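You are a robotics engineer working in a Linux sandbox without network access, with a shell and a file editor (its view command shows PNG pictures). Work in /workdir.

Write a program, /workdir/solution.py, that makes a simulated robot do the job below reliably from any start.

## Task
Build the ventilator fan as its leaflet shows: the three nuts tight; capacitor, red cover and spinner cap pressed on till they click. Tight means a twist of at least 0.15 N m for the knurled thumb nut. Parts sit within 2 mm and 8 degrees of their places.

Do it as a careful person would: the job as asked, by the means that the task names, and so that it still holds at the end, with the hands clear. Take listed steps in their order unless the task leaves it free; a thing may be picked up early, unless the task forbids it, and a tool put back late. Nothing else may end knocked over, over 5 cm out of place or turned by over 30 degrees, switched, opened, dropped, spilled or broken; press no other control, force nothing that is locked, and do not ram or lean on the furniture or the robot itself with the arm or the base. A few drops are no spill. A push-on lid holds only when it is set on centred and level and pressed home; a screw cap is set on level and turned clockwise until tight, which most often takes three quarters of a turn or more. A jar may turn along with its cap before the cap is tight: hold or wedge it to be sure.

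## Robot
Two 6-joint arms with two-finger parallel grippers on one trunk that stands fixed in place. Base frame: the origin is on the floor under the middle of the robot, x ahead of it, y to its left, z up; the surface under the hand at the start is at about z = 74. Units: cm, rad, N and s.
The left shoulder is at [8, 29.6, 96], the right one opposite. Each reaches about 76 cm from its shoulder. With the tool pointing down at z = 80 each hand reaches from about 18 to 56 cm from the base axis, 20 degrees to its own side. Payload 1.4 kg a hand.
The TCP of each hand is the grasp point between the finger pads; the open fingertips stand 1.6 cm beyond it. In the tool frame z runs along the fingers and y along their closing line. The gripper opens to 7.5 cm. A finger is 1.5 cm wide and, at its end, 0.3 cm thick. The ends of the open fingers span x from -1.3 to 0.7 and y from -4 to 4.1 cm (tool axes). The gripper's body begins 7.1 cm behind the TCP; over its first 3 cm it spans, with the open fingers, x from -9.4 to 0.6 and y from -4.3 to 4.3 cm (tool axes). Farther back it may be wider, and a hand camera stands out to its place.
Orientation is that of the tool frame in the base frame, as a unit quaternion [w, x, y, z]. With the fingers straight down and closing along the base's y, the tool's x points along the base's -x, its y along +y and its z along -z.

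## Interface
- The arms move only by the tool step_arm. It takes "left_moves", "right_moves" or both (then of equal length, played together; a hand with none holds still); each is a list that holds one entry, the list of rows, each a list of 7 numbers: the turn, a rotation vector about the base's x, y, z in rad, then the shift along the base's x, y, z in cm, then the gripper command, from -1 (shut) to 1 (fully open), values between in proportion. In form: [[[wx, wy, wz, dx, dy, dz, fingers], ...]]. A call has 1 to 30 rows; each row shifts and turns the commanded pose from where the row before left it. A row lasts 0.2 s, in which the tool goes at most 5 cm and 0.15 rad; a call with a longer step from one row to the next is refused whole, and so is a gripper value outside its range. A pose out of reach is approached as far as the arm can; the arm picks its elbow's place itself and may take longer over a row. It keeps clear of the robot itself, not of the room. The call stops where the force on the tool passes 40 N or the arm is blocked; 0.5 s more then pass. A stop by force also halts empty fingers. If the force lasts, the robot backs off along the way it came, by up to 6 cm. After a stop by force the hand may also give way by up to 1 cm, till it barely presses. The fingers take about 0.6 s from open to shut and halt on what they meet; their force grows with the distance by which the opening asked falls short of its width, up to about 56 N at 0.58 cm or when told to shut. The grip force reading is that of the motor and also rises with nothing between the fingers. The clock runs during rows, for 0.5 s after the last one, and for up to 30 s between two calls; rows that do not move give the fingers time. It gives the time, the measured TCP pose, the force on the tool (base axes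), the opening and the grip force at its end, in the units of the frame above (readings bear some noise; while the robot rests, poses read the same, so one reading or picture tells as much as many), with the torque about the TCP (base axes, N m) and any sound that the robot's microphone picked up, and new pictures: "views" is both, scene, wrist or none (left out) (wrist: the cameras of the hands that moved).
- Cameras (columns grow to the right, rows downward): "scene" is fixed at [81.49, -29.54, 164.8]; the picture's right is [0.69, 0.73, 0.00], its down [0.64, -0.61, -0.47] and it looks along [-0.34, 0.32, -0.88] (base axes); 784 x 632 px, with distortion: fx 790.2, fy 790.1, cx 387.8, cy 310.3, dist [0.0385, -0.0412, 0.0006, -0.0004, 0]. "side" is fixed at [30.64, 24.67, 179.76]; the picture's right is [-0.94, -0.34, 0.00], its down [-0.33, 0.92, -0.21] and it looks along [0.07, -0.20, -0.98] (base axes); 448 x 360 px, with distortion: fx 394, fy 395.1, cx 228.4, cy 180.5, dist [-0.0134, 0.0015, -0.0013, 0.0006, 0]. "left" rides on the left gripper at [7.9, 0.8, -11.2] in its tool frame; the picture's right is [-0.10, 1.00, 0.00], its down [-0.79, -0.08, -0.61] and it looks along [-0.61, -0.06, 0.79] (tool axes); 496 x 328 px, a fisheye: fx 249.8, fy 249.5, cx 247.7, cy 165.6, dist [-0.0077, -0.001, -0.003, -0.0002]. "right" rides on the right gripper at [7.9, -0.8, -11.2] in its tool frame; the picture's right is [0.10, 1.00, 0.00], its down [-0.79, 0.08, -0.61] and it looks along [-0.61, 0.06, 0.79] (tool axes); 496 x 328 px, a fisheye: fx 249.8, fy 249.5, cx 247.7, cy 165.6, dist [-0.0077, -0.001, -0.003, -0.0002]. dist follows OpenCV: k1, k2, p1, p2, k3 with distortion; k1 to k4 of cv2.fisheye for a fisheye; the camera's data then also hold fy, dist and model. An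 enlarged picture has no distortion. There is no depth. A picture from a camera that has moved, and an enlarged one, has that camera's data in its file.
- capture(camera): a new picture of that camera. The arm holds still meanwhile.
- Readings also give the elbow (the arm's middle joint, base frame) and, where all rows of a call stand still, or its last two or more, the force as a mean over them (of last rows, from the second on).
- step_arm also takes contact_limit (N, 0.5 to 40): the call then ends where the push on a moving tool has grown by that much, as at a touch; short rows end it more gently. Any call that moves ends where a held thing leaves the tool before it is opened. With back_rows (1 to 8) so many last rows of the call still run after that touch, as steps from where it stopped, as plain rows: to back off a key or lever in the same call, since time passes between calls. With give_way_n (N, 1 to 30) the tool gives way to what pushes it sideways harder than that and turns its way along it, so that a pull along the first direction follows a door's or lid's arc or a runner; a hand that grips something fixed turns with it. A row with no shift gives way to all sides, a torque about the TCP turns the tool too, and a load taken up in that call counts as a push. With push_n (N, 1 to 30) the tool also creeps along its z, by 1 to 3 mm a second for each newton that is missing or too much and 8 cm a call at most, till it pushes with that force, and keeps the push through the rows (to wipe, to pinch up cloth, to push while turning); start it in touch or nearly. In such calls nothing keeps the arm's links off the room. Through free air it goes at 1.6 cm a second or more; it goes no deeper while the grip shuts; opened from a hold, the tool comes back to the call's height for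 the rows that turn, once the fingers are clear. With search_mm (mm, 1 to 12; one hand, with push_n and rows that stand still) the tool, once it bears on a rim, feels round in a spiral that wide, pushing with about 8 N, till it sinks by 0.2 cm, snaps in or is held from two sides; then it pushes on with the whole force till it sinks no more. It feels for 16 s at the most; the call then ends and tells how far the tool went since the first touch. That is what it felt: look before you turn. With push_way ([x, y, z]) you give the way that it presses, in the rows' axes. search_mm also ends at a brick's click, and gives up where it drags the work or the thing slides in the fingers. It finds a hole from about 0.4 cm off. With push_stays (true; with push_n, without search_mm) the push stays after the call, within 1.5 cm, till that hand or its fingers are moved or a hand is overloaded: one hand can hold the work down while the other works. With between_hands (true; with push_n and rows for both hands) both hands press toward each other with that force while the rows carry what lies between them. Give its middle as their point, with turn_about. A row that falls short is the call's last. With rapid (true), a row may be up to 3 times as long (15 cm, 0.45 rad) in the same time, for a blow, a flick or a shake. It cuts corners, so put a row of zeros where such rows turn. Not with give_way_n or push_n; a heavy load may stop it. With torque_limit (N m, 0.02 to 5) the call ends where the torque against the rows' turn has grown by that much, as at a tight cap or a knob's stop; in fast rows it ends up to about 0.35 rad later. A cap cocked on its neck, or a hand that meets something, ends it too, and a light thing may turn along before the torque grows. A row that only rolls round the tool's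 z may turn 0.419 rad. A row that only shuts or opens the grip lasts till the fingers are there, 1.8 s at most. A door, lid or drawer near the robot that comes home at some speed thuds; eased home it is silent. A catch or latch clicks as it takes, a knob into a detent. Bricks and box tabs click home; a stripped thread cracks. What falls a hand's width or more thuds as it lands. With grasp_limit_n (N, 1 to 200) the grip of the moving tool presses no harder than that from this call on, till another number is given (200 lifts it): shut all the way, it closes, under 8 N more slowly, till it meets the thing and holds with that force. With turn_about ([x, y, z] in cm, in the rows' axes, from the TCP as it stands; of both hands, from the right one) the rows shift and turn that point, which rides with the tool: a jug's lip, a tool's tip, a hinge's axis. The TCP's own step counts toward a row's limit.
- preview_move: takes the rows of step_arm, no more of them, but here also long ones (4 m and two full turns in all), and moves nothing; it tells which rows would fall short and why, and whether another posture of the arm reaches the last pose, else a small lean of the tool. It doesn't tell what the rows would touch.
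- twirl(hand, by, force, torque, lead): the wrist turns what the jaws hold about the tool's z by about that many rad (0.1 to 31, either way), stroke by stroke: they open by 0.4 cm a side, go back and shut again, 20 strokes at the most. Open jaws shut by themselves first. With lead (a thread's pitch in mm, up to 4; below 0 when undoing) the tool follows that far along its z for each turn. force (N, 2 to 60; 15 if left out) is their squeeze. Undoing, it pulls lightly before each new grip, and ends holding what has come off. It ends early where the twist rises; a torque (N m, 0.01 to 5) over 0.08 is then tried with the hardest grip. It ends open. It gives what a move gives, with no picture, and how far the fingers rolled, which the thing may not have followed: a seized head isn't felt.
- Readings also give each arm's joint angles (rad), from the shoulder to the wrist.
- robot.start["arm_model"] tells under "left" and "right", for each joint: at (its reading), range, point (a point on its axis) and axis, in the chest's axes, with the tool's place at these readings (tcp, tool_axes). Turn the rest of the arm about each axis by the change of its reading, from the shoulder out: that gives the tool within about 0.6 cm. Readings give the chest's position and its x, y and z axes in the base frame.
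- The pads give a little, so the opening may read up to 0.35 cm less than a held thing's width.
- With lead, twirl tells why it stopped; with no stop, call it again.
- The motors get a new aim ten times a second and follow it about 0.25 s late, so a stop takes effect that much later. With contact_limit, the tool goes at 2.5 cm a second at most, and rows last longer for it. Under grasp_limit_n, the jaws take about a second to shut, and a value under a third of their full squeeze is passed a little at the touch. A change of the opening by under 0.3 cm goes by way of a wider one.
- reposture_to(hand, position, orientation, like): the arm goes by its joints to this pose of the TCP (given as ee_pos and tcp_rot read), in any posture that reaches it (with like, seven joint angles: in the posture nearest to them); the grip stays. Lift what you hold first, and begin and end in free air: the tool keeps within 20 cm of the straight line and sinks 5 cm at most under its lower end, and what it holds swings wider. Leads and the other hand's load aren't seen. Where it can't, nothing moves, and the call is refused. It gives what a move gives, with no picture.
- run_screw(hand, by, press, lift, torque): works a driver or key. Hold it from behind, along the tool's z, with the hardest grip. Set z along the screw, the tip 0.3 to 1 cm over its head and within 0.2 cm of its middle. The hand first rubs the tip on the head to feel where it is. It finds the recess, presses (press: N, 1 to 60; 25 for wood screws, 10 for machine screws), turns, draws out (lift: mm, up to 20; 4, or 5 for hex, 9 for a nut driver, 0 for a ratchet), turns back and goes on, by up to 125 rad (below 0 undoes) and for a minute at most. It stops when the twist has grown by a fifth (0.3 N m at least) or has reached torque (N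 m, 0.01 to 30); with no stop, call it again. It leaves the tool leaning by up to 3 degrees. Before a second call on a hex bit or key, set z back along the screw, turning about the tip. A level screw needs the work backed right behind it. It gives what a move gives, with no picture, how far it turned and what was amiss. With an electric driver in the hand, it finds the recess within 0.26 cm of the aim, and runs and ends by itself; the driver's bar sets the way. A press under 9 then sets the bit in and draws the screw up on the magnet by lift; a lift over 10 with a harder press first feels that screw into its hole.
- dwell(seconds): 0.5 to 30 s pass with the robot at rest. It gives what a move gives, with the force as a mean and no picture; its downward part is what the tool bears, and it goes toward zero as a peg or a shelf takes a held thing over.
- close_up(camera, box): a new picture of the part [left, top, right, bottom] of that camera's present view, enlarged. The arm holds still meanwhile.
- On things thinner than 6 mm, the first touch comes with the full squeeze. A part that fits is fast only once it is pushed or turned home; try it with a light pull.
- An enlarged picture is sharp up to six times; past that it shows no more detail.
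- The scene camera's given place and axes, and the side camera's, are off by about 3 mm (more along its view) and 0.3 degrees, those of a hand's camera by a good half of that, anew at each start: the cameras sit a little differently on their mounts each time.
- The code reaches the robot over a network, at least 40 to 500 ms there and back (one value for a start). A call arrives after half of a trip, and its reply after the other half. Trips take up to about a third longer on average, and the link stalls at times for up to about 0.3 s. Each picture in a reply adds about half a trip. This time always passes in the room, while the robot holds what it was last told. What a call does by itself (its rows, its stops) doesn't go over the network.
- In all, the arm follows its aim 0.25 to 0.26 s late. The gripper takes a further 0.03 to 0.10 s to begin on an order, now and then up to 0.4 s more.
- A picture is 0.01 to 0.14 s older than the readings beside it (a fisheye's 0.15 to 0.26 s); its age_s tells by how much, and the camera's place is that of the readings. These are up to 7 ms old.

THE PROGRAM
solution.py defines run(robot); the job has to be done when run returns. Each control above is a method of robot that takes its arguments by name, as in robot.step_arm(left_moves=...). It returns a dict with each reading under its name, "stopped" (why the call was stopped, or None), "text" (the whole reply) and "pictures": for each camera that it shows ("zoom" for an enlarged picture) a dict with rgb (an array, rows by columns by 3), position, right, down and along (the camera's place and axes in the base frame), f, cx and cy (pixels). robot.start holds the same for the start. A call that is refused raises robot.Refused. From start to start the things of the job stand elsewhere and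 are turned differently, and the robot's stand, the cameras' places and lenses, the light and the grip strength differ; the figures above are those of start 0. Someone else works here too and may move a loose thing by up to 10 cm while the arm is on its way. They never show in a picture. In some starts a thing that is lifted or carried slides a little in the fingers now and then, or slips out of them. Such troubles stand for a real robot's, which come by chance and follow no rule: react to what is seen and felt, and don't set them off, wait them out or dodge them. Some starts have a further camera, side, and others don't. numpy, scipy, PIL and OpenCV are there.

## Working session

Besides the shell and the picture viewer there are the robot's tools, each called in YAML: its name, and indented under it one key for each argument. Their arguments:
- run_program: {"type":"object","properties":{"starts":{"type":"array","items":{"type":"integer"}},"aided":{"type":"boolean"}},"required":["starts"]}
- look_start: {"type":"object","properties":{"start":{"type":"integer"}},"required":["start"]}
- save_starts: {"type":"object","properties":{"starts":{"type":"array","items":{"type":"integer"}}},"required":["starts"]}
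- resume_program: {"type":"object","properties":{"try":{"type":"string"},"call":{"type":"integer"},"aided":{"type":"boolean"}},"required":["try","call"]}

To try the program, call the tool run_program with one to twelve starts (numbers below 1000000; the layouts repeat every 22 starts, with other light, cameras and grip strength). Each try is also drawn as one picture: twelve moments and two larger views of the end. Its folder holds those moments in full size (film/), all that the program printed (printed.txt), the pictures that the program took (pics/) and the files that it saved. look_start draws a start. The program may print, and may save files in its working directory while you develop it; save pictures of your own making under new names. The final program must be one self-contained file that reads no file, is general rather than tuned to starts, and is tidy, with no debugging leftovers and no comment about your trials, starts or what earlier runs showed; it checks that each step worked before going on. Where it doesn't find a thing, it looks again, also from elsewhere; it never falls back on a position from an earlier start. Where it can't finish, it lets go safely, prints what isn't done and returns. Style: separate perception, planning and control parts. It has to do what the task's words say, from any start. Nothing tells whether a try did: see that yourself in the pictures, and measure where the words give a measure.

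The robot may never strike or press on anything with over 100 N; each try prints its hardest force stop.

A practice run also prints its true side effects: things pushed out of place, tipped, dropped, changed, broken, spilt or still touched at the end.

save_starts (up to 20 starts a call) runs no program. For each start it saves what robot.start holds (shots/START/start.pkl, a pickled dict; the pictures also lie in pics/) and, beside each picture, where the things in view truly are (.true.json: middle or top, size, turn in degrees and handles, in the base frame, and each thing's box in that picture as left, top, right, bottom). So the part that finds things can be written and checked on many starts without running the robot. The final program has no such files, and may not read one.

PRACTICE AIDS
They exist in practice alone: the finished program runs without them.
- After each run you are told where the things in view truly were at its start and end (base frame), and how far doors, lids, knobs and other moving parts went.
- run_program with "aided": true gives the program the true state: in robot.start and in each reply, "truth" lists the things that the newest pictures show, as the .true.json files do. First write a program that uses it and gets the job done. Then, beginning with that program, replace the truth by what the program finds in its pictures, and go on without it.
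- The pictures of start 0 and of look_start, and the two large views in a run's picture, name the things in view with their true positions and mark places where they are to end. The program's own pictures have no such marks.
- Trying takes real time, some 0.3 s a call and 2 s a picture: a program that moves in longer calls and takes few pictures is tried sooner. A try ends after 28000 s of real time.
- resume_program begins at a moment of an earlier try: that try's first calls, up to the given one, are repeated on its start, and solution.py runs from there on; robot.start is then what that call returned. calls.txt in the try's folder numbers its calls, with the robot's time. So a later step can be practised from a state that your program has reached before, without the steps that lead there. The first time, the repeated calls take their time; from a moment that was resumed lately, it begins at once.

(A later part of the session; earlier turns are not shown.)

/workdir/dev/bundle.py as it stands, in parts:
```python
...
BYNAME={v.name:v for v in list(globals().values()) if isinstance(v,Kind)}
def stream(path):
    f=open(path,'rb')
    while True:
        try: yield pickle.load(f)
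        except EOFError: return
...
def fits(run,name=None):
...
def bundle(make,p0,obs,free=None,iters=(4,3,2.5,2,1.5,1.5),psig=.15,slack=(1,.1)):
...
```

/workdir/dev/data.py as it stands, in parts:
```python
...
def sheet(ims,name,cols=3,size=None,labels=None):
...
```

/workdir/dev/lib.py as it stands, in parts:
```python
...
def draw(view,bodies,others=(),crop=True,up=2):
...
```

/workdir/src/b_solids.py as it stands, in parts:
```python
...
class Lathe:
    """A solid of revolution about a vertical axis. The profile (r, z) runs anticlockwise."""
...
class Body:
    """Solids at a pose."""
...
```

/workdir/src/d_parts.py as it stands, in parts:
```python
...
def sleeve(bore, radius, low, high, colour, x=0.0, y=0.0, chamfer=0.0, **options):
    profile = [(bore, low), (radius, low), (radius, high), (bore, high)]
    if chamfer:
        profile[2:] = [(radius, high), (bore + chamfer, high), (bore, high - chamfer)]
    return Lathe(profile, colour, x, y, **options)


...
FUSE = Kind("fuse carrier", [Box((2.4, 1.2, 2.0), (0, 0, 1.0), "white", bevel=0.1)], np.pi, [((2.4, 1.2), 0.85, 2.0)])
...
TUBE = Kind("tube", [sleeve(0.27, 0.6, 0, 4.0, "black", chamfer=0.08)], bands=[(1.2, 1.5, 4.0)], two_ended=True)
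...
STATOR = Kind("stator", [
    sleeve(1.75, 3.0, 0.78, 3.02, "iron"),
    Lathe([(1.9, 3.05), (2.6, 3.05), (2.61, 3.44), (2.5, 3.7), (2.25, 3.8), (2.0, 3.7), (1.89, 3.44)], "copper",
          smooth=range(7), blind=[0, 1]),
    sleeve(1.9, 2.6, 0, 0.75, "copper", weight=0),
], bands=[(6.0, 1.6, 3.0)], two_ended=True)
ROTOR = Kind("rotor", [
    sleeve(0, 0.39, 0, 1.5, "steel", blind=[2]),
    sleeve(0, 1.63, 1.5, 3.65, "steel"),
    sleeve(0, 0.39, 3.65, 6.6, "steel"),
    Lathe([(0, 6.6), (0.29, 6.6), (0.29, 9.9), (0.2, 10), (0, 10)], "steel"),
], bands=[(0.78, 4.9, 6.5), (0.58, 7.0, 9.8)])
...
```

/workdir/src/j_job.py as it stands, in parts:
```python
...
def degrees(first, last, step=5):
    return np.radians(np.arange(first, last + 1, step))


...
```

run_program:
  starts: [0,22,44,66]
  aided: true

```text
start 0: the program ran to its end; ended at 637 s after 417 calls; force stops 0; side effects: vf rotor is still touched; picture: runs/009_start0/film.png
truly, at the start (base frame, cm): ventilator frame middle [48.7, 5.4, 77.3], turned -85.0 degrees; long distance tube middle [44.1, 23.8, 77.2], turned 116.0 degrees; long distance tube middle [36.3, 39.3, 76.0], turned 39.0 degrees; long distance tube middle [53.5, 38.4, 76.0], turned -97.0 degrees; red-sealed bearing middle [26.8, 1.8, 74.4], turned -151.0 degrees; red-sealed bearing middle [43.9, 40.8, 74.4], turned -86.0 degrees; small wound stator middle [38.9, -34.7, 75.9], turned -81.0 degrees; cage rotor middle [67.2, 35.0, 79.0], turned 93.0 degrees; nylon spacer middle [37.4, 10.4, 74.5], turned -52.0 degrees; three-eared end shield middle [53.1, -19.2, 75.4], turned -81.0 degrees; shaft collar middle [35.9, 16.8, 74.4], turned -13.0 degrees; fan propeller middle [64.9, 3.5, 75.1], turned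 -87.0 degrees; porcelain fuse carrier middle [38.4, -10.8, 75.0], turned 134.0 degrees; knurled thumb nut middle [55.5, 19.2, 75.9], turned -164.0 degrees; knurled thumb nut middle [49.4, 36.1, 74.7], turned -12.0 degrees; knurled thumb nut middle [69.1, 20.6, 74.7], turned 33.0 degrees
truly, at the end (base frame, cm): ventilator frame middle [36.5, 0.0, 77.3], turned -90.0 degrees; long distance tube middle [38.9, -4.1, 77.4], turned 57.0 degrees; long distance tube middle [31.7, -0.1, 77.4], turned 10.0 degrees; long distance tube middle [38.9, 4.1, 77.4], turned -20.0 degrees; red-sealed bearing middle [26.8, 1.8, 74.4], turned -151.0 degrees; red-sealed bearing middle [36.5, 0.0, 75.6], turned -150.0 degrees; small wound stator middle [36.5, 0.0, 77.5], turned -18.0 degrees; cage rotor middle [20.8, 28.2, 102.3], turned 100.0 degrees; nylon spacer middle [34.9, 9.9, 74.5], turned -90.0 degrees; three-eared end shield middle [53.1, -19.2, 75.4], turned -81.0 degrees; shaft collar middle [35.9, 16.8, 74.4], turned -13.0 degrees; fan propeller middle [64.9, 3.5, 75.1], turned -87.0 degrees; porcelain fuse carrier middle [31.2, -5.8, 76.1], turned -90.0 degrees; knurled thumb nut middle [55.5, 19.2, 75.9], turned -164.0 degrees; knurled thumb nut middle [49.4, 36.1, 74.7], turned -12.0 degrees; knurled thumb nut middle [69.1, 20.6, 74.7], turned 33.0 degrees
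the frame is not where it was

start 22: the program ran to its end; ended at 741 s after 467 calls; force stops 0; side effects: vf rotor is still touched; picture: runs/009_start22/film.png
truly, at the start (base frame, cm): ventilator frame middle [48.7, 5.4, 77.3], turned -85.0 degrees; long distance tube middle [44.1, 23.8, 77.2], turned 116.0 degrees; long distance tube middle [36.3, 39.3, 76.0], turned 39.0 degrees; long distance tube middle [53.5, 38.4, 76.0], turned -97.0 degrees; red-sealed bearing middle [26.8, 1.8, 74.4], turned -151.0 degrees; red-sealed bearing middle [43.9, 40.8, 74.4], turned -86.0 degrees; small wound stator middle [38.9, -34.7, 75.9], turned -81.0 degrees; cage rotor middle [67.2, 35.0, 79.0], turned 93.0 degrees; nylon spacer middle [37.4, 10.4, 74.5], turned -52.0 degrees; three-eared end shield middle [53.1, -19.2, 75.4], turned -81.0 degrees; shaft collar middle [35.9, 16.8, 74.4], turned -13.0 degrees; fan propeller middle [64.9, 3.5, 75.1], turned -87.0 degrees; porcelain fuse carrier middle [38.4, -10.8, 75.0], turned 134.0 degrees; knurled thumb nut middle [55.5, 19.2, 75.9], turned -164.0 degrees; knurled thumb nut middle [49.4, 36.1, 74.7], turned -12.0 degrees; knurled thumb nut middle [69.1, 20.6, 74.7], turned 33.0 degrees
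truly, at the end (base frame, cm): ventilator frame middle [36.3, 0.1, 77.3], turned -90.0 degrees; long distance tube middle [38.8, -4.0, 77.4], turned 60.0 degrees; long distance tube middle [31.5, 0.2, 77.4], turned -1.0 degrees; long distance tube middle [38.8, 4.3, 77.4], turned 178.0 degrees; red-sealed bearing middle [26.8, 1.8, 74.4], turned -151.0 degrees; red-sealed bearing middle [36.4, 0.1, 75.6], turned -160.0 degrees; small wound stator middle [36.3, 0.2, 77.5], turned -21.0 degrees; cage rotor middle [18.1, 31.4, 100.0], turned 89.0 degrees; nylon spacer middle [28.2, 9.1, 74.5], turned -89.0 degrees; three-eared end shield middle [53.1, -19.2, 75.4], turned -81.0 degrees; shaft collar middle [35.9, 16.8, 74.4], turned -13.0 degrees; fan propeller middle [64.9, 3.5, 75.1], turned -87.0 degrees; porcelain fuse carrier middle [31.1, -5.6, 76.1], turned -90.0 degrees; knurled thumb nut middle [55.5, 19.2, 75.9], turned -164.0 degrees; knurled thumb nut middle [49.4, 36.1, 74.7], turned -12.0 degrees; knurled thumb nut middle [69.1, 20.6, 74.7], turned 33.0 degrees
the rotor does not go in

start 44: the program ran to its end; ended at 364 s after 260 calls; force stops 0; side effects: vf bearing1 is still touched; picture: runs/009_start44/film.png
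truly, at the start (base frame, cm): ventilator frame middle [48.7, 5.4, 77.3], turned -85.0 degrees; long distance tube middle [44.1, 23.8, 77.2], turned 116.0 degrees; long distance tube middle [36.3, 39.3, 76.0], turned 39.0 degrees; long distance tube middle [53.5, 38.4, 76.0], turned -97.0 degrees; red-sealed bearing middle [26.8, 1.8, 74.4], turned -151.0 degrees; red-sealed bearing middle [43.9, 40.8, 74.4], turned -86.0 degrees; small wound stator middle [38.9, -34.7, 75.9], turned -81.0 degrees; cage rotor middle [67.2, 35.0, 79.0], turned 93.0 degrees; nylon spacer middle [37.4, 10.4, 74.5], turned -52.0 degrees; three-eared end shield middle [53.1, -19.2, 75.4], turned -81.0 degrees; shaft collar middle [35.9, 16.8, 74.4], turned -13.0 degrees; fan propeller middle [64.9, 3.5, 75.1], turned -87.0 degrees; porcelain fuse carrier middle [38.4, -10.8, 75.0], turned 134.0 degrees; knurled thumb nut middle [55.5, 19.2, 75.9], turned -164.0 degrees; knurled thumb nut middle [49.4, 36.1, 74.7], turned -12.0 degrees; knurled thumb nut middle [69.1, 20.6, 74.7], turned 33.0 degrees
truly, at the end (base frame, cm): ventilator frame middle [36.6, 0.1, 77.3], turned -90.0 degrees; long distance tube middle [39.0, -4.1, 77.4], turned 45.0 degrees; long distance tube middle [31.9, 0.1, 77.4], turned 0.0 degrees; long distance tube middle [39.0, 4.2, 77.4], turned -173.0 degrees; red-sealed bearing middle [26.8, 1.8, 74.4], turned -151.0 degrees; red-sealed bearing middle [20.8, 30.3, 103.4], turned -100.0 degrees; small wound stator middle [38.9, -34.7, 75.9], turned -81.0 degrees; cage rotor middle [67.2, 35.0, 79.0], turned 93.0 degrees; nylon spacer middle [37.4, 10.4, 74.5], turned -52.0 degrees; three-eared end shield middle [53.1, -19.2, 75.4], turned -81.0 degrees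; shaft collar middle [35.9, 16.8, 74.4], turned -13.0 degrees; fan propeller middle [64.9, 3.5, 75.1], turned -87.0 degrees; porcelain fuse carrier middle [31.5, -5.7, 76.1], turned -90.0 degrees; knurled thumb nut middle [55.5, 19.2, 75.9], turned -164.0 degrees; knurled thumb nut middle [49.4, 36.1, 74.7], turned -12.0 degrees; knurled thumb nut middle [69.1, 20.6, 74.7], turned 33.0 degrees
no way to set the bearing in

start 66: the program ran to its end; ended at 409 s after 296 calls; force stops 0; side effects: vf bearing1 is still touched; picture: runs/009_start66/film.png
truly, at the start (base frame, cm): ventilator frame middle [48.7, 5.4, 77.3], turned -85.0 degrees; long distance tube middle [44.1, 23.8, 77.2], turned 116.0 degrees; long distance tube middle [36.3, 39.3, 76.0], turned 39.0 degrees; long distance tube middle [53.5, 38.4, 76.0], turned -97.0 degrees; red-sealed bearing middle [26.8, 1.8, 74.4], turned -151.0 degrees; red-sealed bearing middle [43.9, 40.8, 74.4], turned -86.0 degrees; small wound stator middle [38.9, -34.7, 75.9], turned -81.0 degrees; cage rotor middle [67.2, 35.0, 79.0], turned 93.0 degrees; nylon spacer middle [37.4, 10.4, 74.5], turned -52.0 degrees; three-eared end shield middle [53.1, -19.2, 75.4], turned -81.0 degrees; shaft collar middle [35.9, 16.8, 74.4], turned -13.0 degrees; fan propeller middle [64.9, 3.5, 75.1], turned -87.0 degrees; porcelain fuse carrier middle [38.4, -10.8, 75.0], turned 134.0 degrees; knurled thumb nut middle [55.5, 19.2, 75.9], turned -164.0 degrees; knurled thumb nut middle [49.4, 36.1, 74.7], turned -12.0 degrees; knurled thumb nut middle [69.1, 20.6, 74.7], turned 33.0 degrees
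truly, at the end (base frame, cm): ventilator frame middle [36.5, -0.1, 77.3], turned -90.0 degrees; long distance tube middle [38.9, -4.3, 77.4], turned 59.0 degrees; long distance tube middle [31.7, -0.1, 77.4], turned 10.0 degrees; long distance tube middle [38.9, 4.1, 77.4], turned -160.0 degrees; red-sealed bearing middle [26.8, 1.8, 74.4], turned -151.0 degrees; red-sealed bearing middle [21.2, 30.4, 103.0], turned -100.0 degrees; small wound stator middle [38.9, -34.7, 75.9], turned -81.0 degrees; cage rotor middle [67.2, 35.0, 79.0], turned 93.0 degrees; nylon spacer middle [37.4, 10.4, 74.5], turned -52.0 degrees; three-eared end shield middle [53.1, -19.2, 75.4], turned -81.0 degrees; shaft collar middle [35.9, 16.8, 74.4], turned -13.0 degrees; fan propeller middle [64.9, 3.5, 75.1], turned -87.0 degrees; porcelain fuse carrier middle [31.3, -5.9, 76.1], turned -90.0 degrees; knurled thumb nut middle [55.5, 19.2, 75.9], turned -164.0 degrees; knurled thumb nut middle [49.4, 36.1, 74.7], turned -12.0 degrees; knurled thumb nut middle [69.1, 20.6, 74.7], turned 33.0 degrees
no way to set the bearing in
```

```bash
cd /workdir; for s in 0 22 44 66; do echo == $s; grep -E "misfit|push|SETB|!!|lower.*False|TRUE" runs/009_start$s/trace.txt | cut -c1-130 | grep -v TRUE; done
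```

```text
== 0
65 96   lower L step:capacitor [-6.2 -4.8  0.8] 0.75 -> False
65 96   push 6 1.00
68 102   lower L step:capacitor [-6.2 -4.8  0.8] 0.75 -> False
68 102   push 6 1.00
71 108   lower L step:capacitor [-6.2 -4.8  0.8] 0.75 -> False
71 108   push 6 1.00
72 124    !! step_arm None the left tool went since the first touch: [-0.02, -0.04, 0.0]
74 128   lower L step:capacitor [-6.2 -4.8  0.8] 0.75 -> False
74 128   push 6 1.00
75 145    !! step_arm None the left tool went since the first touch: [-0.02, -0.02, 0.0]
91 162   lower L step:capacitor [-6.2 -4.8  0.8] 0.75 -> False
91 162   push 6 1.00
93 166  push 14 2.40
94 169   !! step_arm None heard: snap
99 176 misfit L step:capacitor [-6.2 -4.8  0.8] -> -0.04 0.03
129 214 misfit R step:fuse carrier [ 5.8 -5.2  1.1] -> 0.03 0.02
162 252  push 14 2.40
163 255   !! step_arm None heard: snap
168 261 misfit R step:red cover [ 5.8 -5.2  0.7] -> -0.02 0.04
198 299 misfit L step:tube [ 0.  -4.8  1.4] -> 0.01 0.00
221 326   lower L step:tube [4.16 2.4  1.4 ] 0.00 -> False
221 326   push 6 1.00
229 337 misfit L step:tube [4.16 2.4  1.4 ] -> -0.03 0.00
265 380 misfit L step:tube [-4.16  2.4   1.4 ] -> 0.07 0.00
294 414 misfit L step:bearing [0.  0.  1.2] -> 0.05 0.00
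328 456 misfit R step:stator [0.   0.   1.62] -> -0.03 0.01
366 502   lower L step:rotor [0.   0.   0.95] 0.00 -> False
366 502   push 6 1.00
369 508   lower L step:rotor [0.   0.   0.95] 0.00 -> False
369 508   push 6 1.00
372 514   lower L step:rotor [0.   0.   0.95] 0.00 -> False
372 514   push 6 1.00
373 530    !! step_arm None the left tool went since the first touch: [-0.06, -0.09, -0.03]
375 534   lower L step:rotor [0.   0.   0.95] 0.00 -> False
375 534   push 6 1.00
376 551    !! step_arm None the left tool went since the first touch: [-0.04, -0.04, 0.0]
396 572   lower L step:rotor [0.   0.   0.95] 0.00 -> False
396 572   push 6 1.00
399 578   lower L step:rotor [0.   0.   0.95] 0.00 -> False
399 578   push 6 1.00
402 584   lower L step:rotor [0.   0.   0.95] 0.00 -> False
402 584   push 6 1.00
403 601    !! step_arm None the left tool went since the first touch: [-0.05, -0.02, -0.05]
405 605   lower L step:rotor [0.   0.   0.95] 0.00 -> False
405 605   push 6 1.00
406 622    !! step_arm None the left tool went since the first touch: [-0.01, -0.03, -0.01]
416 632  SETBACK the frame is not where it was
== 22
72 104   lower L step:capacitor [-6.2 -4.8  0.8] 0.75 -> False
72 104   push 6 1.00
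74 109  push 14 2.40
75 112   !! step_arm None heard: snap
80 118 misfit L step:capacitor [-6.2 -4.8  0.8] -> -0.04 0.01
108 155   lower R step:fuse carrier [ 5.8 -5.2  1.1] 0.00 -> False
108 155   push 6 1.00
111 161   lower R step:fuse carrier [ 5.8 -5.2  1.1] 0.00 -> False
111 161   push 6 1.00
114 167   lower R step:fuse carrier [ 5.8 -5.2  1.1] 0.00 -> False
114 167   push 6 1.00
115 184    !! step_arm None the right tool went since the first touch: [-0.01, -0.04, -0.02]
117 188   lower R step:fuse carrier [ 5.8 -5.2  1.1] 0.00 -> False
117 188   push 6 1.00
118 205    !! step_arm None the right tool went since the first touch: [0.04, -0.03, 0.01]
135 222 misfit R step:fuse carrier [ 5.8 -5.2  1.1] -> -0.00 0.01
169 262   lower R step:red cover [ 5.8 -5.2  0.7] 0.42 -> False
169 262   push 6 1.00
170 264    !! step_arm None heard: snap
175 270 misfit R step:red cover [ 5.8 -5.2  0.7] -> -0.02 0.02
209 313 misfit L step:tube [ 0.  -4.8  1.4] -> -0.03 0.00
233 342   lower L step:tube [4.16 2.4  1.4 ] 0.00 -> False
233 342   push 6 1.00
241 353 misfit L step:tube [4.16 2.4  1.4 ] -> 0.02 0.00
273 392 misfit L step:tube [-4.16  2.4   1.4 ] -> 0.03 0.00
302 431  !! step_arm stopped in row 5 (left hand): the held thing left the tool; the commanded pose is now the measured one
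305 433 misfit L step:bearing [0.  0.  1.2] -> 0.00 0.01
343 479 misfit R step:stator [ 0.   -0.    1.62] -> -0.05 0.01
382 528   lower L step:rotor [0.   0.   0.95] 0.00 -> False
382 528   push 6 1.00
385 534   lower L step:rotor [0.   0.   0.95] 0.00 -> False
385 534   push 6 1.00
388 540   lower L step:rotor [0.   0.   0.95] 0.00 -> False
388 540   push 6 1.00
389 556    !! step_arm None the left tool went since the first touch: [-0.04, 0.0, -0.01]
391 561   lower L step:rotor [0.   0.   0.95] 0.00 -> False
391 561   push 6 1.00
392 578    !! step_arm None the left tool went since the first touch: [-0.03, -0.01, -0.01]
420 607   lower L step:rotor [ 0.   -0.    0.95] 0.00 -> False
420 607   push 6 1.00
423 613   lower L step:rotor [ 0.   -0.    0.95] 0.00 -> False
423 613   push 6 1.00
426 619   lower L step:rotor [ 0.   -0.    0.95] 0.00 -> False
426 619   push 6 1.00
427 636    !! step_arm None the left tool went since the first touch: [-0.05, -0.1, -0.04]
429 640   lower L step:rotor [ 0.   -0.    0.95] 0.00 -> False
429 640   push 6 1.00
430 657    !! step_arm None the left tool went since the first touch: [-0.02, -0.04, 0.0]
454 682   lower L step:rotor [-0.   -0.    0.95] 0.00 -> False
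454 682   push 6 1.00
457 688   lower L step:rotor [-0.   -0.    0.95] 0.00 -> False
457 688   push 6 1.00
460 694   lower L step:rotor [-0.   -0.    0.95] 0.00 -> False
460 694   push 6 1.00
461 712    !! step_arm None the left tool went since the first touch: [-0.01, -0.01, 0.01]
463 716   lower L step:rotor [-0.   -0.    0.95] 0.00 -> False
463 716   push 6 1.00
464 733    !! step_arm None the left tool went since the first touch: [-0.03, -0.04, 0.0]
466 737  SETBACK the rotor does not go in
== 44
65 102  push 14 2.40
66 105   !! step_arm None heard: snap
71 112 misfit L step:capacitor [-6.2 -4.8  0.8] -> -0.07 0.01
97 148 misfit R step:fuse carrier [ 5.8 -5.2  1.1] -> -0.06 0.02
133 192  push 14 2.40
134 196   !! step_arm None heard: snap
139 202 misfit R step:red cover [ 5.8 -5.2  0.7] -> -0.06 0.00
171 246 misfit L step:tube [ 0.  -4.8  1.4] -> -0.02 0.03
201 284   lower L step:tube [4.16 2.4  1.4 ] 0.00 -> False
201 284   push 6 1.00
207 292 misfit L step:tube [4.16 2.4  1.4 ] -> 0.08 0.00
242 337 misfit L step:tube [-4.16  2.4   1.4 ] -> 0.06 0.01
259 360   SETBACK no way to set the bearing in
== 66
69 92  push 14 2.40
70 95   !! step_arm None heard: snap
75 102 misfit L step:capacitor [-6.2 -4.8  0.8] -> -0.04 0.01
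103 135 misfit R step:fuse carrier [ 5.8 -5.2  1.1] -> 0.03 0.01
138 170  push 14 2.40
139 173   !! step_arm None heard: snap
144 179 misfit R step:red cover [ 5.8 -5.2  0.7] -> -0.02 0.04
182 221 misfit L step:tube [ 0.  -4.8  1.4] -> 0.06 0.00
206 246   lower L step:tube [4.16 2.4  1.4 ] 0.00 -> False
206 246   push 6 1.00
209 252   lower L step:tube [4.16 2.4  1.4 ] 0.00 -> False
209 252   push 6 1.00
212 258   lower L step:tube [4.16 2.4  1.4 ] 0.00 -> False
212 258   push 6 1.00
213 275    !! step_arm None the left tool went since the first touch: [-0.01, -0.06, 0.0]
215 278   lower L step:tube [4.16 2.4  1.4 ] 0.00 -> False
215 278   push 6 1.00
216 295    !! step_arm None the left tool went since the first touch: [-0.03, -0.07, 0.0]
233 311   lower L step:tube [4.16 2.4  1.4 ] 0.00 -> False
233 311   push 6 1.00
236 317   lower L step:tube [4.16 2.4  1.4 ] 0.00 -> False
236 317   push 6 1.00
239 322   lower L step:tube [4.16 2.4  1.4 ] 0.00 -> False
239 322   push 6 1.00
240 339    !! step_arm None the left tool went since the first touch: [0.02, -0.06, -0.02]
247 348 misfit L step:tube [4.16 2.4  1.4 ] -> 0.09 0.00
274 377   lower L step:tube [-4.16  2.4   1.4 ] 0.00 -> False
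274 377   push 6 1.00
278 384   lower L step:tube [-4.16  2.4   1.4 ] 0.00 -> False
278 384   push 6 1.00
284 392 misfit L step:tube [-4.16  2.4   1.4 ] -> 0.20 0.00
295 405   SETBACK no way to set the bearing in
```

```bash
cd /workdir; awk '/fetch step:rotor/{p=1} p' runs/009_start0/trace.txt | cut -c1-150; awk '/fetch step:rotor/{p=1} p' runs/009_start22/trace.txt | cut -c1-150 | head -48
```

```text
329 456 fetch step:rotor
329 456  take L rotor[67.2 35.  74. ] [0.   0.09 0.17 0.26 0.35 0.44 0.52 0.61 0.7  0.79 0.87] 
332 464   fit rotor s0.35 sh1.00 d [-0.25  0.34 -0.02] [0.3 0.  0. ] chi1
334 467   settle [64.79 35.12 85.26] 0.15 0.30 2 -> [-0.05 -0.02 -0.15  0.    0.01 -0.  ]
338 471   settle [66.62 35.22 82.64] 0.09 0.09 -> [-0.02  0.04 -0.02 -0.   -0.    0.  ]
341 474   fit rotor s0.36 sh0.90 d [-0.02  0.    0.02] [-0.1 -0.   0. ] chi0
341 474 set_in L step:rotor
341 474  line_up L step:rotor
343 480   fit rotor s0.34 sh0.90 d [-0.08  0.09  0.  ] [0.5 0.5 0. ] chi0
344 480   fit frame s0.42 sh0.25 d [ 0.13 -0.15  0.02] [-0.   0.   0.4] chi1
348 484  settle [36.06  0.01 88.59] 0.10 0.20 3 -> [0.03 0.08 0.07 0.   0.   0.  ]
349 484  fit frame s0.41 sh0.28 d [ 0.03 -0.09 -0.  ] [-0.   0.   0.4] chi0
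351 487  settle [36.09 -0.07 88.29] 0.06 0.12 -> [ 0.04 -0.03  0.07 -0.   -0.   -0.  ]
351 487  work_in L step:rotor [0.   0.   0.95] 3.35
351 487    height_over L [0.   0.   0.95] -> 4.58
352 488    height_over L [0.   0.   0.95] -> 3.59
353 490    height_over L [0.   0.   0.95] -> 3.26
353 490   lower L step:rotor [0.   0.   0.95] 3.35 -> True
357 493  settle [36.09 -0.07 86.89] 0.10 0.20 3 -> [-0.11  0.01 -0.06  0.    0.   -0.  ]
358 493  fit frame s0.39 sh0.32 d [0.04 0.02 0.01] [-0.  -0.   0.2] chi0
365 500  settle [36.13 -0.04 86.6 ] 0.06 0.12 -> [-0.06  0.   -0.15  0.    0.   -0.  ]
365 500  work_in L step:rotor [0.   0.   0.95] 0.00
365 500    height_over L [0.   0.   0.95] -> 3.10
366 502    height_over L [0.   0.   0.95] -> 3.09
366 502   lower L step:rotor [0.   0.   0.95] 0.00 -> False
366 502   push 6 1.00
368 506   height_over L [0.   0.   0.95] -> 3.07
368 506    height_over L [0.   0.   0.95] -> 3.07
369 508    height_over L [0.   0.   0.95] -> 3.02
369 508   lower L step:rotor [0.   0.   0.95] 0.00 -> False
369 508   push 6 1.00
371 512   height_over L [0.   0.   0.95] -> 3.08
371 512    height_over L [0.   0.   0.95] -> 3.08
372 514    height_over L [0.   0.   0.95] -> 3.02
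372 514   lower L step:rotor [0.   0.   0.95] 0.00 -> False
372 514   push 6 1.00
373 530    !! step_arm None the left tool went since the first touch: [-0.06, -0.09, -0.03]
374 533   height_over L [0.   0.   0.95] -> 3.11
374 533    height_over L [0.   0.   0.95] -> 3.11
375 534    height_over L [0.   0.   0.95] -> 3.05
375 534   lower L step:rotor [0.   0.   0.95] 0.00 -> False
375 534   push 6 1.00
376 551    !! step_arm None the left tool went since the first touch: [-0.04, -0.04, 0.0]
377 554   height_over L [0.   0.   0.95] -> 3.05
378 555  line_up L step:rotor
380 557   fit rotor s0.37 sh0.91 d [ 0.02 -0.02 -0.08] [-0.3 -0.3 -0. ] chi0
381 557   fit frame s0.40 sh0.35 d [ 0.07  0.09 -0.02] [-0.  0.  0.] chi0
385 562  settle [36.25  0.08 88.67] 0.10 0.20 3 -> [ 0.14 -0.21  0.33 -0.01 -0.01  0.  ]
386 562  fit frame s0.39 sh0.29 d [ 0.02 -0.03 -0.01] [-0.  0.  0.] chi0
388 564  settle [36.27  0.06 88.36] 0.06 0.12 -> [ 0.01 -0.03 -0.08 -0.    0.    0.  ]
388 564  work_in L step:rotor [0.   0.   0.95] 3.35
388 564    height_over L [0.   0.   0.95] -> 4.73
389 566    height_over L [0.   0.   0.95] -> 3.61
390 567    height_over L [0.   0.   0.95] -> 3.15
390 567   lower L step:rotor [0.   0.   0.95] 3.35 -> True
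392 569  settle [36.27  0.06 86.96] 0.10 0.20 3 -> [-0.   -0.02 -0.    0.    0.    0.  ]
393 569  fit frame s0.38 sh0.33 d [-0.02  0.   -0.01] [-0.  0. -0.] chi0
395 571  settle [36.25  0.06 86.65] 0.06 0.12 -> [-0.   -0.05 -0.12  0.   -0.    0.  ]
395 571  work_in L step:rotor [0.   0.   0.95] 0.00
395 571    height_over L [0.   0.   0.95] -> 3.07
396 572    height_over L [0.   0.   0.95] -> 3.07
396 572   lower L step:rotor [0.   0.   0.95] 0.00 -> False
396 572   push 6 1.00
398 577   height_over L [0.   0.   0.95] -> 3.07
398 577    height_over L [0.   0.   0.95] -> 3.07
399 578    height_over L [0.   0.   0.95] -> 3.09
399 578   lower L step:rotor [0.   0.   0.95] 0.00 -> False
399 578   push 6 1.00
401 583   height_over L [0.   0.   0.95] -> 3.15
401 583    height_over L [0.   0.   0.95] -> 3.15
402 584    height_over L [0.   0.   0.95] -> 3.02
402 584   lower L step:rotor [0.   0.   0.95] 0.00 -> False
402 584   push 6 1.00
403 601    !! step_arm None the left tool went since the first touch: [-0.05, -0.02, -0.05]
404 604   height_over L [0.   0.   0.95] -> 3.10
404 604    height_over L [0.   0.   0.95] -> 3.10
405 605    height_over L [0.   0.   0.95] -> 2.95
405 605   lower L step:rotor [0.   0.   0.95] 0.00 -> False
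405 605   push 6 1.00
406 622    !! step_arm None the left tool went since the first touch: [-0.01, -0.03, -0.01]
407 625   height_over L [0.   0.   0.95] -> 3.04
408 626  line_up L step:rotor
410 628   fit rotor s0.38 sh0.91 d [-0.05  0.06 -0.08] [-0. -0.  0.] chi1
411 628   fit frame s0.41 sh0.36 d [-0.03 -0.06  0.01] [ 0.   0.  -0.3] chi0
415 632  settle [36.28 -0.06 88.74] 0.10 0.20 3 -> [ 0.32 -0.29  0.61 -0.01 -0.01 -0.  ]
416 632  fit frame s0.17 sh0.29 d [ 0.78  0.23 -0.  ] [ 0. -0. -0.] chi10
416 632  SETBACK the frame is not where it was
344 479 fetch step:rotor
344 479  take L rotor[67.2 35.  74. ] [0.   0.09 0.17 0.26 0.35 0.44 0.52 0.61 0.7  0.79 0.87] 
347 489   fit rotor s0.29 sh1.00 d [-0.24  0.36 -0.03] [0.2 0.  0. ] chi1
349 491   settle [64.79 35.15 85.26] 0.15 0.30 2 -> [ 0.03 -0.01 -0.02 -0.    0.   -0.  ]
351 494   settle [66.63 35.24 82.63] 0.09 0.09 -> [ 0.03 -0.08  0.03 -0.    0.   -0.  ]
354 496   fit rotor s0.29 sh0.82 d [-0.18  0.01 -0.04] [-0.1  1.   0. ] chi0
354 496 set_in L step:rotor
354 496  line_up L step:rotor
356 502   fit rotor s0.30 sh0.90 d [ 0.03 -0.   -0.  ] [-0.1 -0.2 -0. ] chi0
357 502   fit frame s0.39 sh0.26 d [ 0.25 -0.15  0.01] [-0.1  0.   0.7] chi2
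361 507  settle [36.07  0.15 88.62] 0.10 0.20 3 -> [ 0.1  -0.01  0.09 -0.   -0.   -0.  ]
362 507  fit frame s0.38 sh0.28 d [ 0.05 -0.03 -0.01] [-0.   0.   0.3] chi0
369 514  settle [36.11  0.12 88.31] 0.06 0.12 -> [-0.04  0.08 -0.    0.    0.    0.  ]
369 514  work_in L step:rotor [0.   0.   0.95] 3.35
369 514    height_over L [0.   0.   0.95] -> 4.65
370 516    height_over L [0.   0.   0.95] -> 3.81
371 517    height_over L [0.   0.   0.95] -> 3.51
371 517   lower L step:rotor [0.   0.   0.95] 3.35 -> True
373 519  settle [36.11  0.12 86.91] 0.10 0.20 3 -> [ 0.04  0.01  0.04 -0.   -0.   -0.  ]
374 519  fit frame s0.37 sh0.33 d [-0.05 -0.02 -0.  ] [-0.  0.  0.] chi0
381 526  settle [36.06  0.11 86.61] 0.06 0.12 -> [-0.14 -0.01  0.06  0.   -0.    0.  ]
381 526  work_in L step:rotor [0.   0.   0.95] 0.00
381 526    height_over L [0.   0.   0.95] -> 2.89
382 528    height_over L [0.   0.   0.95] -> 2.51
382 528   lower L step:rotor [0.   0.   0.95] 0.00 -> False
382 528   push 6 1.00
384 532   height_over L [0.   0.   0.95] -> 2.49
384 532    height_over L [0.   0.   0.95] -> 2.49
385 534    height_over L [0.   0.   0.95] -> 2.42
385 534   lower L step:rotor [0.   0.   0.95] 0.00 -> False
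385 534   push 6 1.00
387 538   height_over L [0.   0.   0.95] -> 2.45
387 538    height_over L [0.   0.   0.95] -> 2.45
388 540    height_over L [0.   0.   0.95] -> 2.44
388 540   lower L step:rotor [0.   0.   0.95] 0.00 -> False
388 540   push 6 1.00
389 556    !! step_arm None the left tool went since the first touch: [-0.04, 0.0, -0.01]
390 559   height_over L [0.   0.   0.95] -> 2.40
390 559    height_over L [0.   0.   0.95] -> 2.40
391 561    height_over L [0.   0.   0.95] -> 2.32
391 561   lower L step:rotor [0.   0.   0.95] 0.00 -> False
391 561   push 6 1.00
392 578    !! step_arm None the left tool went since the first touch: [-0.03, -0.01, -0.01]
393 580   height_over L [0.   0.   0.95] -> 2.38
394 582  line_up L step:rotor
396 584   fit rotor s0.32 sh0.90 d [-0.2   0.22 -0.03] [ 1.4  1.2 -0. ] chi0
397 584   fit frame s0.39 sh0.27 d [ 0.11  0.04 -0.01] [-0.  0. -0.] chi0
400 588  settle [36.22  0.19 88.63] 0.10 0.20 3 -> [ 0.05 -0.01  0.06  0.   -0.01 -0.  ]
```

```bash
cd /workdir; export OPENBLAS_NUM_THREADS=1; cat > /tmp/a.py <<'E'
exec(open('/workdir/dev/bundle.py').read())
ims=[];L=[]
for run,ns in (('009_start0',(343,358,416)),('009_start22',(356,374,396))):
  for e in fits(run):
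    if e['n'] in ns:
        bodies=[Body(BYNAME[e['name'][0]].solids,e['at'])]+[o for o in e['others'] if getattr(o,'kind',0) in (ROTOR,STATOR)]
        ims.append(draw(e['view'],bodies,e['others'],crop=False,up=1));L.append('%d %.2f'%(e['n'],e['score']))
sheet(ims,'a',3,None,L)
E
python /tmp/a.py
```

```text
(no output)
```

View /workdir/v/a.jpg

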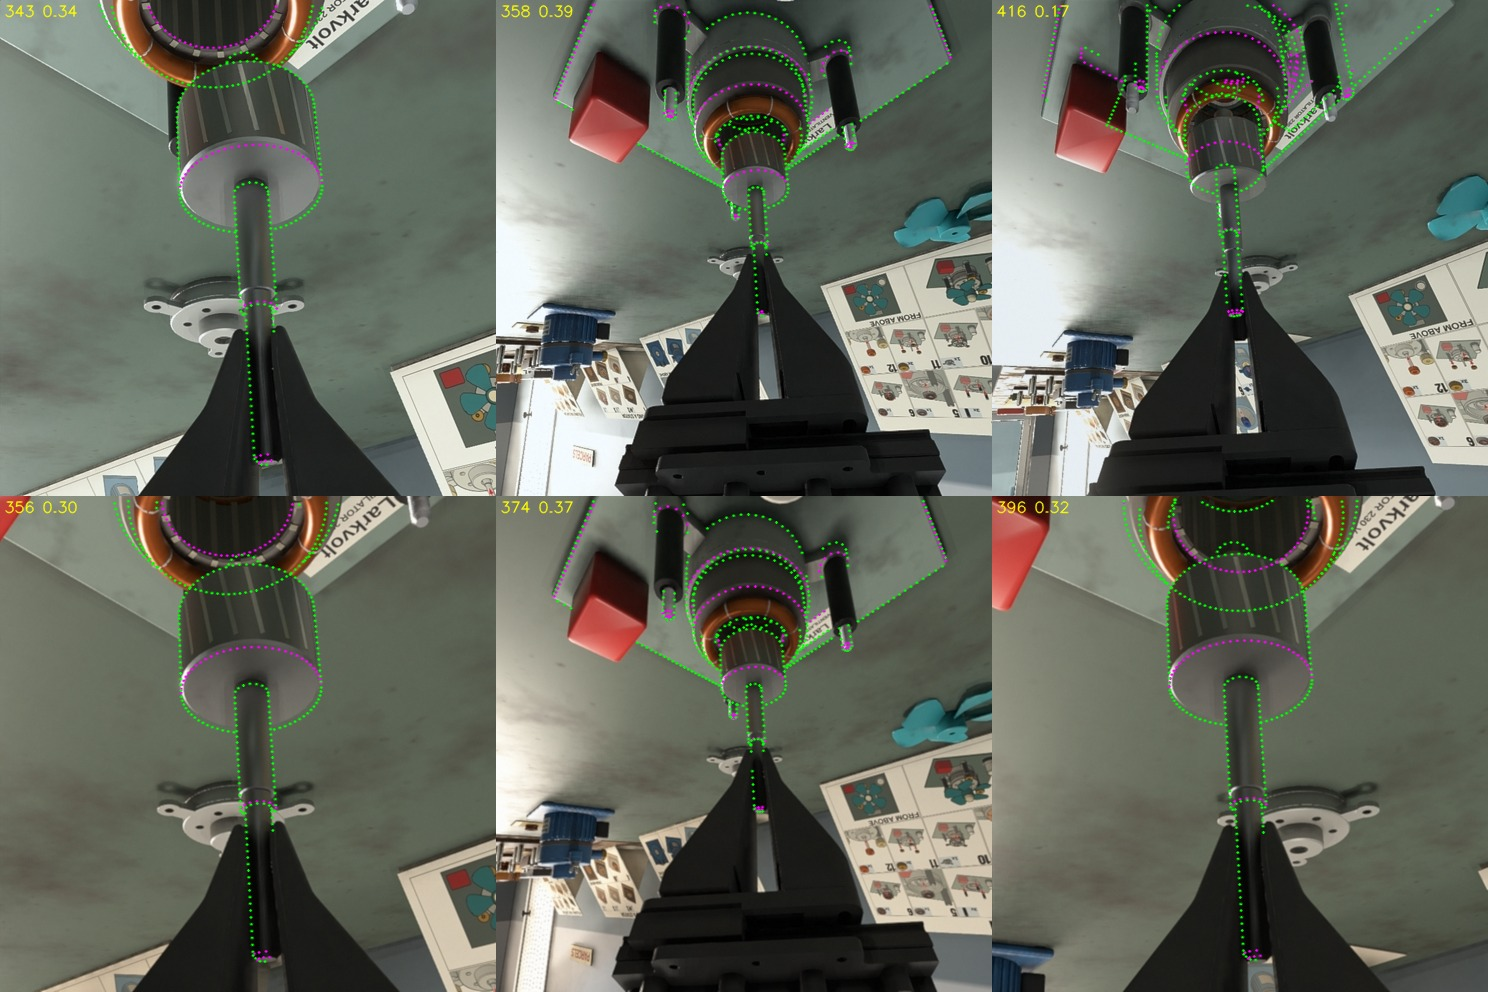

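```bash
cd /workdir; export OPENBLAS_NUM_THREADS=1; cat > dev/calls.py <<'E'
import sys;exec(open('/workdir/dev/bundle.py').read())
run,h,a,b=sys.argv[1],sys.argv[2],int(sys.argv[3]),int(sys.argv[4])
R=list(stream(f'/workdir/runs/{run}/replies.pkl'))
for n in range(a,b+1):
    c,k,r=R[n-1]
    if h+'_ee_pos' not in r: print(n,c);continue
    m=np.array(k[h+'_moves'][0]) if h+'_moves' in k else np.zeros((0,7))
    print(n,c[:5],len(m),m[:,3:6].sum(0),np.degrees(m[:,:3].sum(0)).round(1),{a:b for a,b in k.items() if 'moves' not in a and a!='push_way'} or '',r['t'],r[h+'_ee_pos'],r[h+'_ft_force'],r[h+'_wrist_torque'][2],r[h+'_gripper_width'],r['stopped'] or '')
E
python dev/calls.py 009_start0 left 402 416; python dev/calls.py 009_start0 left 351 368; cat > /tmp/a.py <<'E'
exec(open('/workdir/dev/bundle.py').read())
O=fits('009_start0','rotor')+fits('009_start22','rotor')+fits('008_start22','rotor')
mk=lambda p:[sleeve(0,.4,0,p['a'],'steel',blind=[2]),sleeve(0,p['R'],p['a'],p['b'],'steel'),sleeve(0,p['r1'],p['b'],p['c'],'steel'),Lathe([(0,p['c']),(p['r2'],p['c']),(p['r2'],9.9),(.2,10),(0,10)],'steel')]
p=bundle(mk,dict(a=1.4,R=1.63,b=3.5,r1=.39,c=6.35,r2=.29),O,iters=(6,4,3,2,1.5,1.5),slack=(.1,.03))
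sheet([draw(o['view'],[Body(mk(p),o['at'])],o['others']) for o in (O[0],O[1],O[5])],'a',3,450)
E
python /tmp/a.py | tail -2
```

```text
402 step_ 4 [-0.24  0.31 -1.21] [1.1 0.8 0.1]  584.3 [36.29, -0.69, 87.2] [-3.1, 3.9, 11.8] 0.04 0.52 
403 step_ 5 [0. 0. 0.] [0. 0. 0.] {'push_n': 6, 'search_mm': 4} 601.2 [36.05, -0.73, 87.16] [-1.8, 2.2, 7.5] 0.01 0.52 
404 step_ 10 [0. 0. 0.] [0. 0. 0.] {'push_n': 1} 603.9 [36.04, -0.75, 87.19] [-0.5, 2.2, 5.2] 0.07 0.52 
405 step_ 3 [ 0.04  0.42 -1.17] [ 3.8  5.  -0.9]  605.2 [36.5, -1.0, 87.13] [-2.2, 2.8, 9.3] 0.0 0.52 
406 step_ 5 [0. 0. 0.] [0. 0. 0.] {'push_n': 6, 'search_mm': 4} 622.1 [36.53, -0.98, 87.14] [0.0, 0.4, 8.8] -0.09 0.52 
407 step_ 10 [0. 0. 0.] [0. 0. 0.] {'push_n': 1} 624.9 [36.54, -0.96, 87.21] [-0.3, 0.8, 4.4] 0.0 0.52 
408 step_ 3 [-0.45  0.57  2.41] [2.  1.6 1.3]  626.2 [35.07, 0.56, 87.26] [2.6, -2.9, -5.0] 0.03 0.52 
409 step_ 4 [ 1.02 -0.95  2.88] [-2.5 -3.6  0.1]  627.7 [34.25, 1.34, 88.56] [0.6, 0.2, -3.4] -0.04 0.52 
410 close_up
411 close_up
412 step_ 2 [ 0.02 -0.13 -0.91] [ 0.   0.  -0.3]  629.6 [34.31, 1.16, 88.46] [0.7, 1.2, 2.0] -0.12 0.52 
413 step_ 1 [ 1.   -1.    0.45] [-2.9 -2.6 -0.3]  630.6 [34.52, 1.23, 88.48] [-6.1, 4.8, 3.2] 0.07 0.52 
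414 step_ 1 [ 1.  -1.   0.5] [-2.6 -2.4 -0.4]  631.5 [34.78, 0.85, 88.46] [-4.8, 4.0, 4.1] 0.06 0.54 
415 step_ 1 [ 0.94 -0.96  0.48] [-2.  -1.7 -0.2]  632.4 [35.81, -0.26, 88.64] [-5.2, 4.6, -1.7] 0.0 0.55 
416 close_up
351 step_ 1 [ 0.06  0.02 -0.01] [-0.  -0.1  0. ]  486.9 [35.91, -0.52, 88.71] [-3.3, 3.2, -3.4] -0.05 0.51 
352 step_ 4 [-0.   -0.   -1.27] [0. 0. 0.]  488.4 [36.06, -0.61, 87.64] [1.2, 0.3, -0.2] 0.0 0.51 
353 step_ 2 [-0.   -0.   -0.33] [0. 0. 0.]  489.5 [36.02, -0.6, 87.33] [-0.1, -0.4, 0.2] -0.01 0.51 
354 step_ 2 [0.  0.  0.2] [-0. -0. -0.]  490.6 [36.01, -0.61, 87.33] [0.0, 0.8, -0.6] -0.02 0.51 
355 step_ 1 [-0.07  0.07 -0.01] [ 0.1  0.1 -0.1]  491.5 [35.99, -0.62, 87.34] [-0.5, -0.6, -0.6] -0.03 0.51 
356 step_ 1 [-0.07  0.07 -0.01] [ 0.1  0.1 -0.1]  492.4 [36.0, -0.6, 87.34] [1.0, -1.2, -1.0] -0.03 0.51 
357 step_ 1 [-0.06  0.08 -0.01] [ 0.1  0.1 -0.1]  493.3 [36.06, -0.55, 87.42] [1.3, -1.6, -4.7] 0.05 0.51 
358 close_up
359 step_ 2 [ 0.04  0.02 -0.29] [-0.   0.   0.2]  494.9 [36.01, -0.59, 87.31] [2.0, -1.3, 0.2] 0.02 0.51 
360 step_ 1 [-0.02  0.08 -0.2 ] [0.2 0.1 0.1]  495.8 [35.97, -0.61, 87.28] [-0.6, 1.2, 1.2] -0.06 0.51 
361 step_ 1 [ 0.01  0.08 -0.18] [0.1 0.2 0.1]  496.7 [36.0, -0.58, 87.27] [0.5, -0.4, 4.5] -0.04 0.51 
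362 step_ 1 [-0.03  0.07 -0.18] [0.2 0.2 0.1]  497.6 [36.07, -0.52, 87.29] [0.2, 2.2, 2.5] -0.05 0.51 
363 step_ 1 [-0.07  0.03 -0.18] [ 0.2  0.2 -0. ]  498.5 [36.07, -0.52, 87.29] [0.8, 0.2, 3.5] -0.04 0.51 
364 step_ 1 [-0.05  0.01 -0.16] [ 0.2  0.1 -0. ]  499.4 [36.02, -0.54, 87.26] [-0.9, 2.6, 2.6] -0.08 0.51 
365 step_ 1 [-0.04  0.04 -0.14] [0.2 0.2 0. ]  500.3 [36.05, -0.52, 87.23] [-3.9, 3.4, 2.6] -0.03 0.51 
366 step_ 3 [-0.   -0.   -1.06] [0. 0. 0.]  501.6 [36.12, -0.57, 87.2] [-3.2, 2.9, 9.2] -0.06 0.51 
367 step_ 5 [0. 0. 0.] [0. 0. 0.] {'push_n': 6} 503.4 [36.13, -0.56, 87.21] [-1.2, 2.0, 9.1] -0.12 0.51 
368 step_ 10 [0. 0. 0.] [0. 0. 0.] {'push_n': 1} 506.1 [36.14, -0.56, 87.25] [-0.9, 1.7, 4.6] -0.02 0.51 
1.5 score 0.416
a=1.464(24) R=1.636(6) b=3.472(21) r1=0.389(5) c=6.273(25) r2=0.288(6)
```

View /workdir/v/a.jpg

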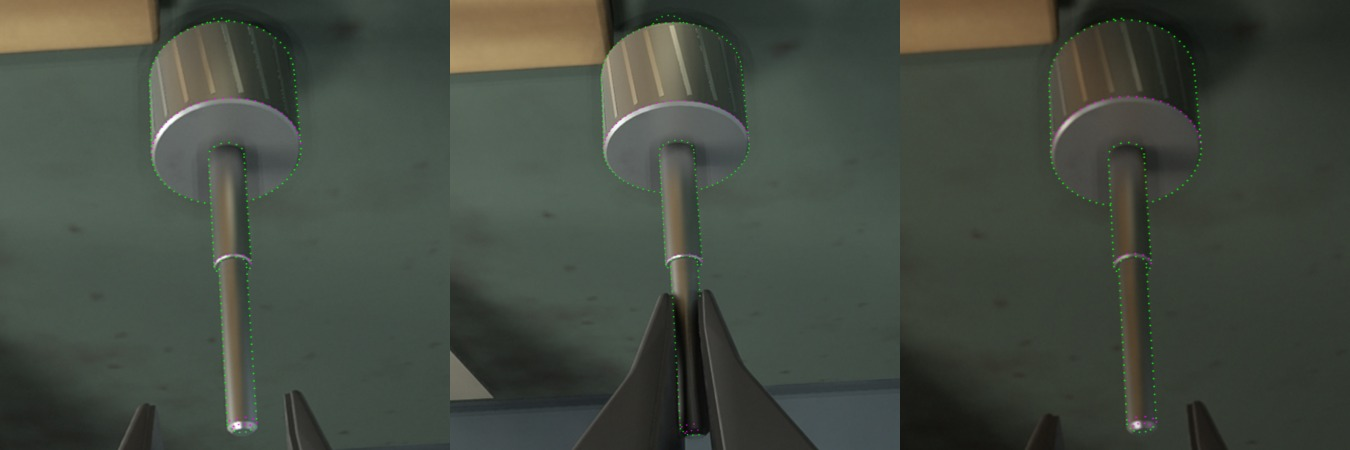

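```bash
cd /workdir; export OPENBLAS_NUM_THREADS=1; sed -n '/^19[0-9] /,/^24[8] /p' runs/009_start66/trace.txt | grep -v "push\|lower\|!!" | cut -c1-130 | awk '!/height_over/ || c++%4==0'; cat > /tmp/a.py <<'E'
exec(open('/workdir/dev/bundle.py').read())
ims=[];L=[]
for run,ns in (('009_start66',range(192,204)),('009_start22',range(94,107))):
  for e in [e for e in fits(run) if e['n'] in ns][-3:]:
        bodies=[Body(BYNAME[e['name'][0]].solids,e['at'])]+[o for o in e['others'] if getattr(o,'kind',0) in (FUSE,TUBE) and o.at[2,3]>75.6]
        ims.append(draw(e['view'],bodies,e['others'],crop=False,up=1));L.append('%d %.2f'%(e['n'],e['score']))
sheet(ims,'a',3,None,L)
E
python /tmp/a.py
```

```text
190 230   settle [44.   24.04 78.29] 0.09 0.09 -> [-0.01 -0.01 -0.02 -0.    0.    0.  ]
193 233   fit tube s0.37 sh0.70 d [0.16 0.03 0.04] [-0.1 -0.1  0. ] chi2
193 233 set_in L step:tube
193 233  line_up L step:tube
195 237   fit tube s0.42 sh0.70 d [ 0.01 -0.03 -0.06] [ 0.4  0.3 -0. ] chi0
196 237   fit frame s0.44 sh0.70 d [0.18 0.07 0.02] [-0.1 -0.   0.2] chi1
197 239  settle [38.82 -4.08 84.38] 0.10 0.20 3 -> [-0.03 -0.07 -0.05 -0.   -0.01  0.  ]
198 239  fit frame s0.44 sh0.67 d [0.05 0.   0.05] [-0. -0.  0.] chi0
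205 245  settle [38.87 -4.07 84.11] 0.06 0.12 -> [-0.16 -0.08  0.18 -0.    0.   -0.  ]
205 245  work_in L step:tube [4.16 2.4  1.4 ] 0.00
205 245    height_over L [4.16 2.4  1.4 ] -> 5.27
209 252    height_over L [4.16 2.4  1.4 ] -> 4.98
214 277   height_over L [4.16 2.4  1.4 ] -> 4.95
218 299  line_up L step:tube
220 300   fit tube s0.45 sh0.70 d [ 0.01 -0.02 -0.03] [ 0.3  0.1 -0. ] chi0
221 300   fit frame s0.46 sh0.67 d [-0.09  0.07  0.  ] [-0.1 -0.   0.1] chi0
224 304  settle [38.77 -3.96 84.45] 0.10 0.20 3 -> [-0.02  0.06  0.12  0.   -0.   -0.  ]
225 304  fit frame s0.45 sh0.66 d [ 0.   -0.15  0.03] [-0.  -0.  -0.2] chi1
232 310  settle [38.76 -4.1  84.17] 0.06 0.12 -> [ 0.09 -0.14  0.2  -0.   -0.01 -0.  ]
232 310  work_in L step:tube [4.16 2.4  1.4 ] 0.00
232 310    height_over L [4.16 2.4  1.4 ] -> 5.25
236 317    height_over L [4.16 2.4  1.4 ] -> 4.80
241 342   height_over L [4.16 2.4  1.4 ] -> 1.03
243 344 let_go L
246 348  fit frame s0.45 sh0.65 d [-0.11  0.03 -0.01] [-0.1 -0.   0. ] chi0
247 348  fit tube s0.46 sh0.93 d [ 0.05 -0.02  0.09] [ 0.2 -0.1  0. ] chi1
247 348 misfit L step:tube [4.16 2.4  1.4 ] -> 0.09 0.00
247 348 TRUE tube [38.9, -4.3, 77.4] [75.4, 79.4] 59.0 tilt 0
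248 348 fetch step:tube
```

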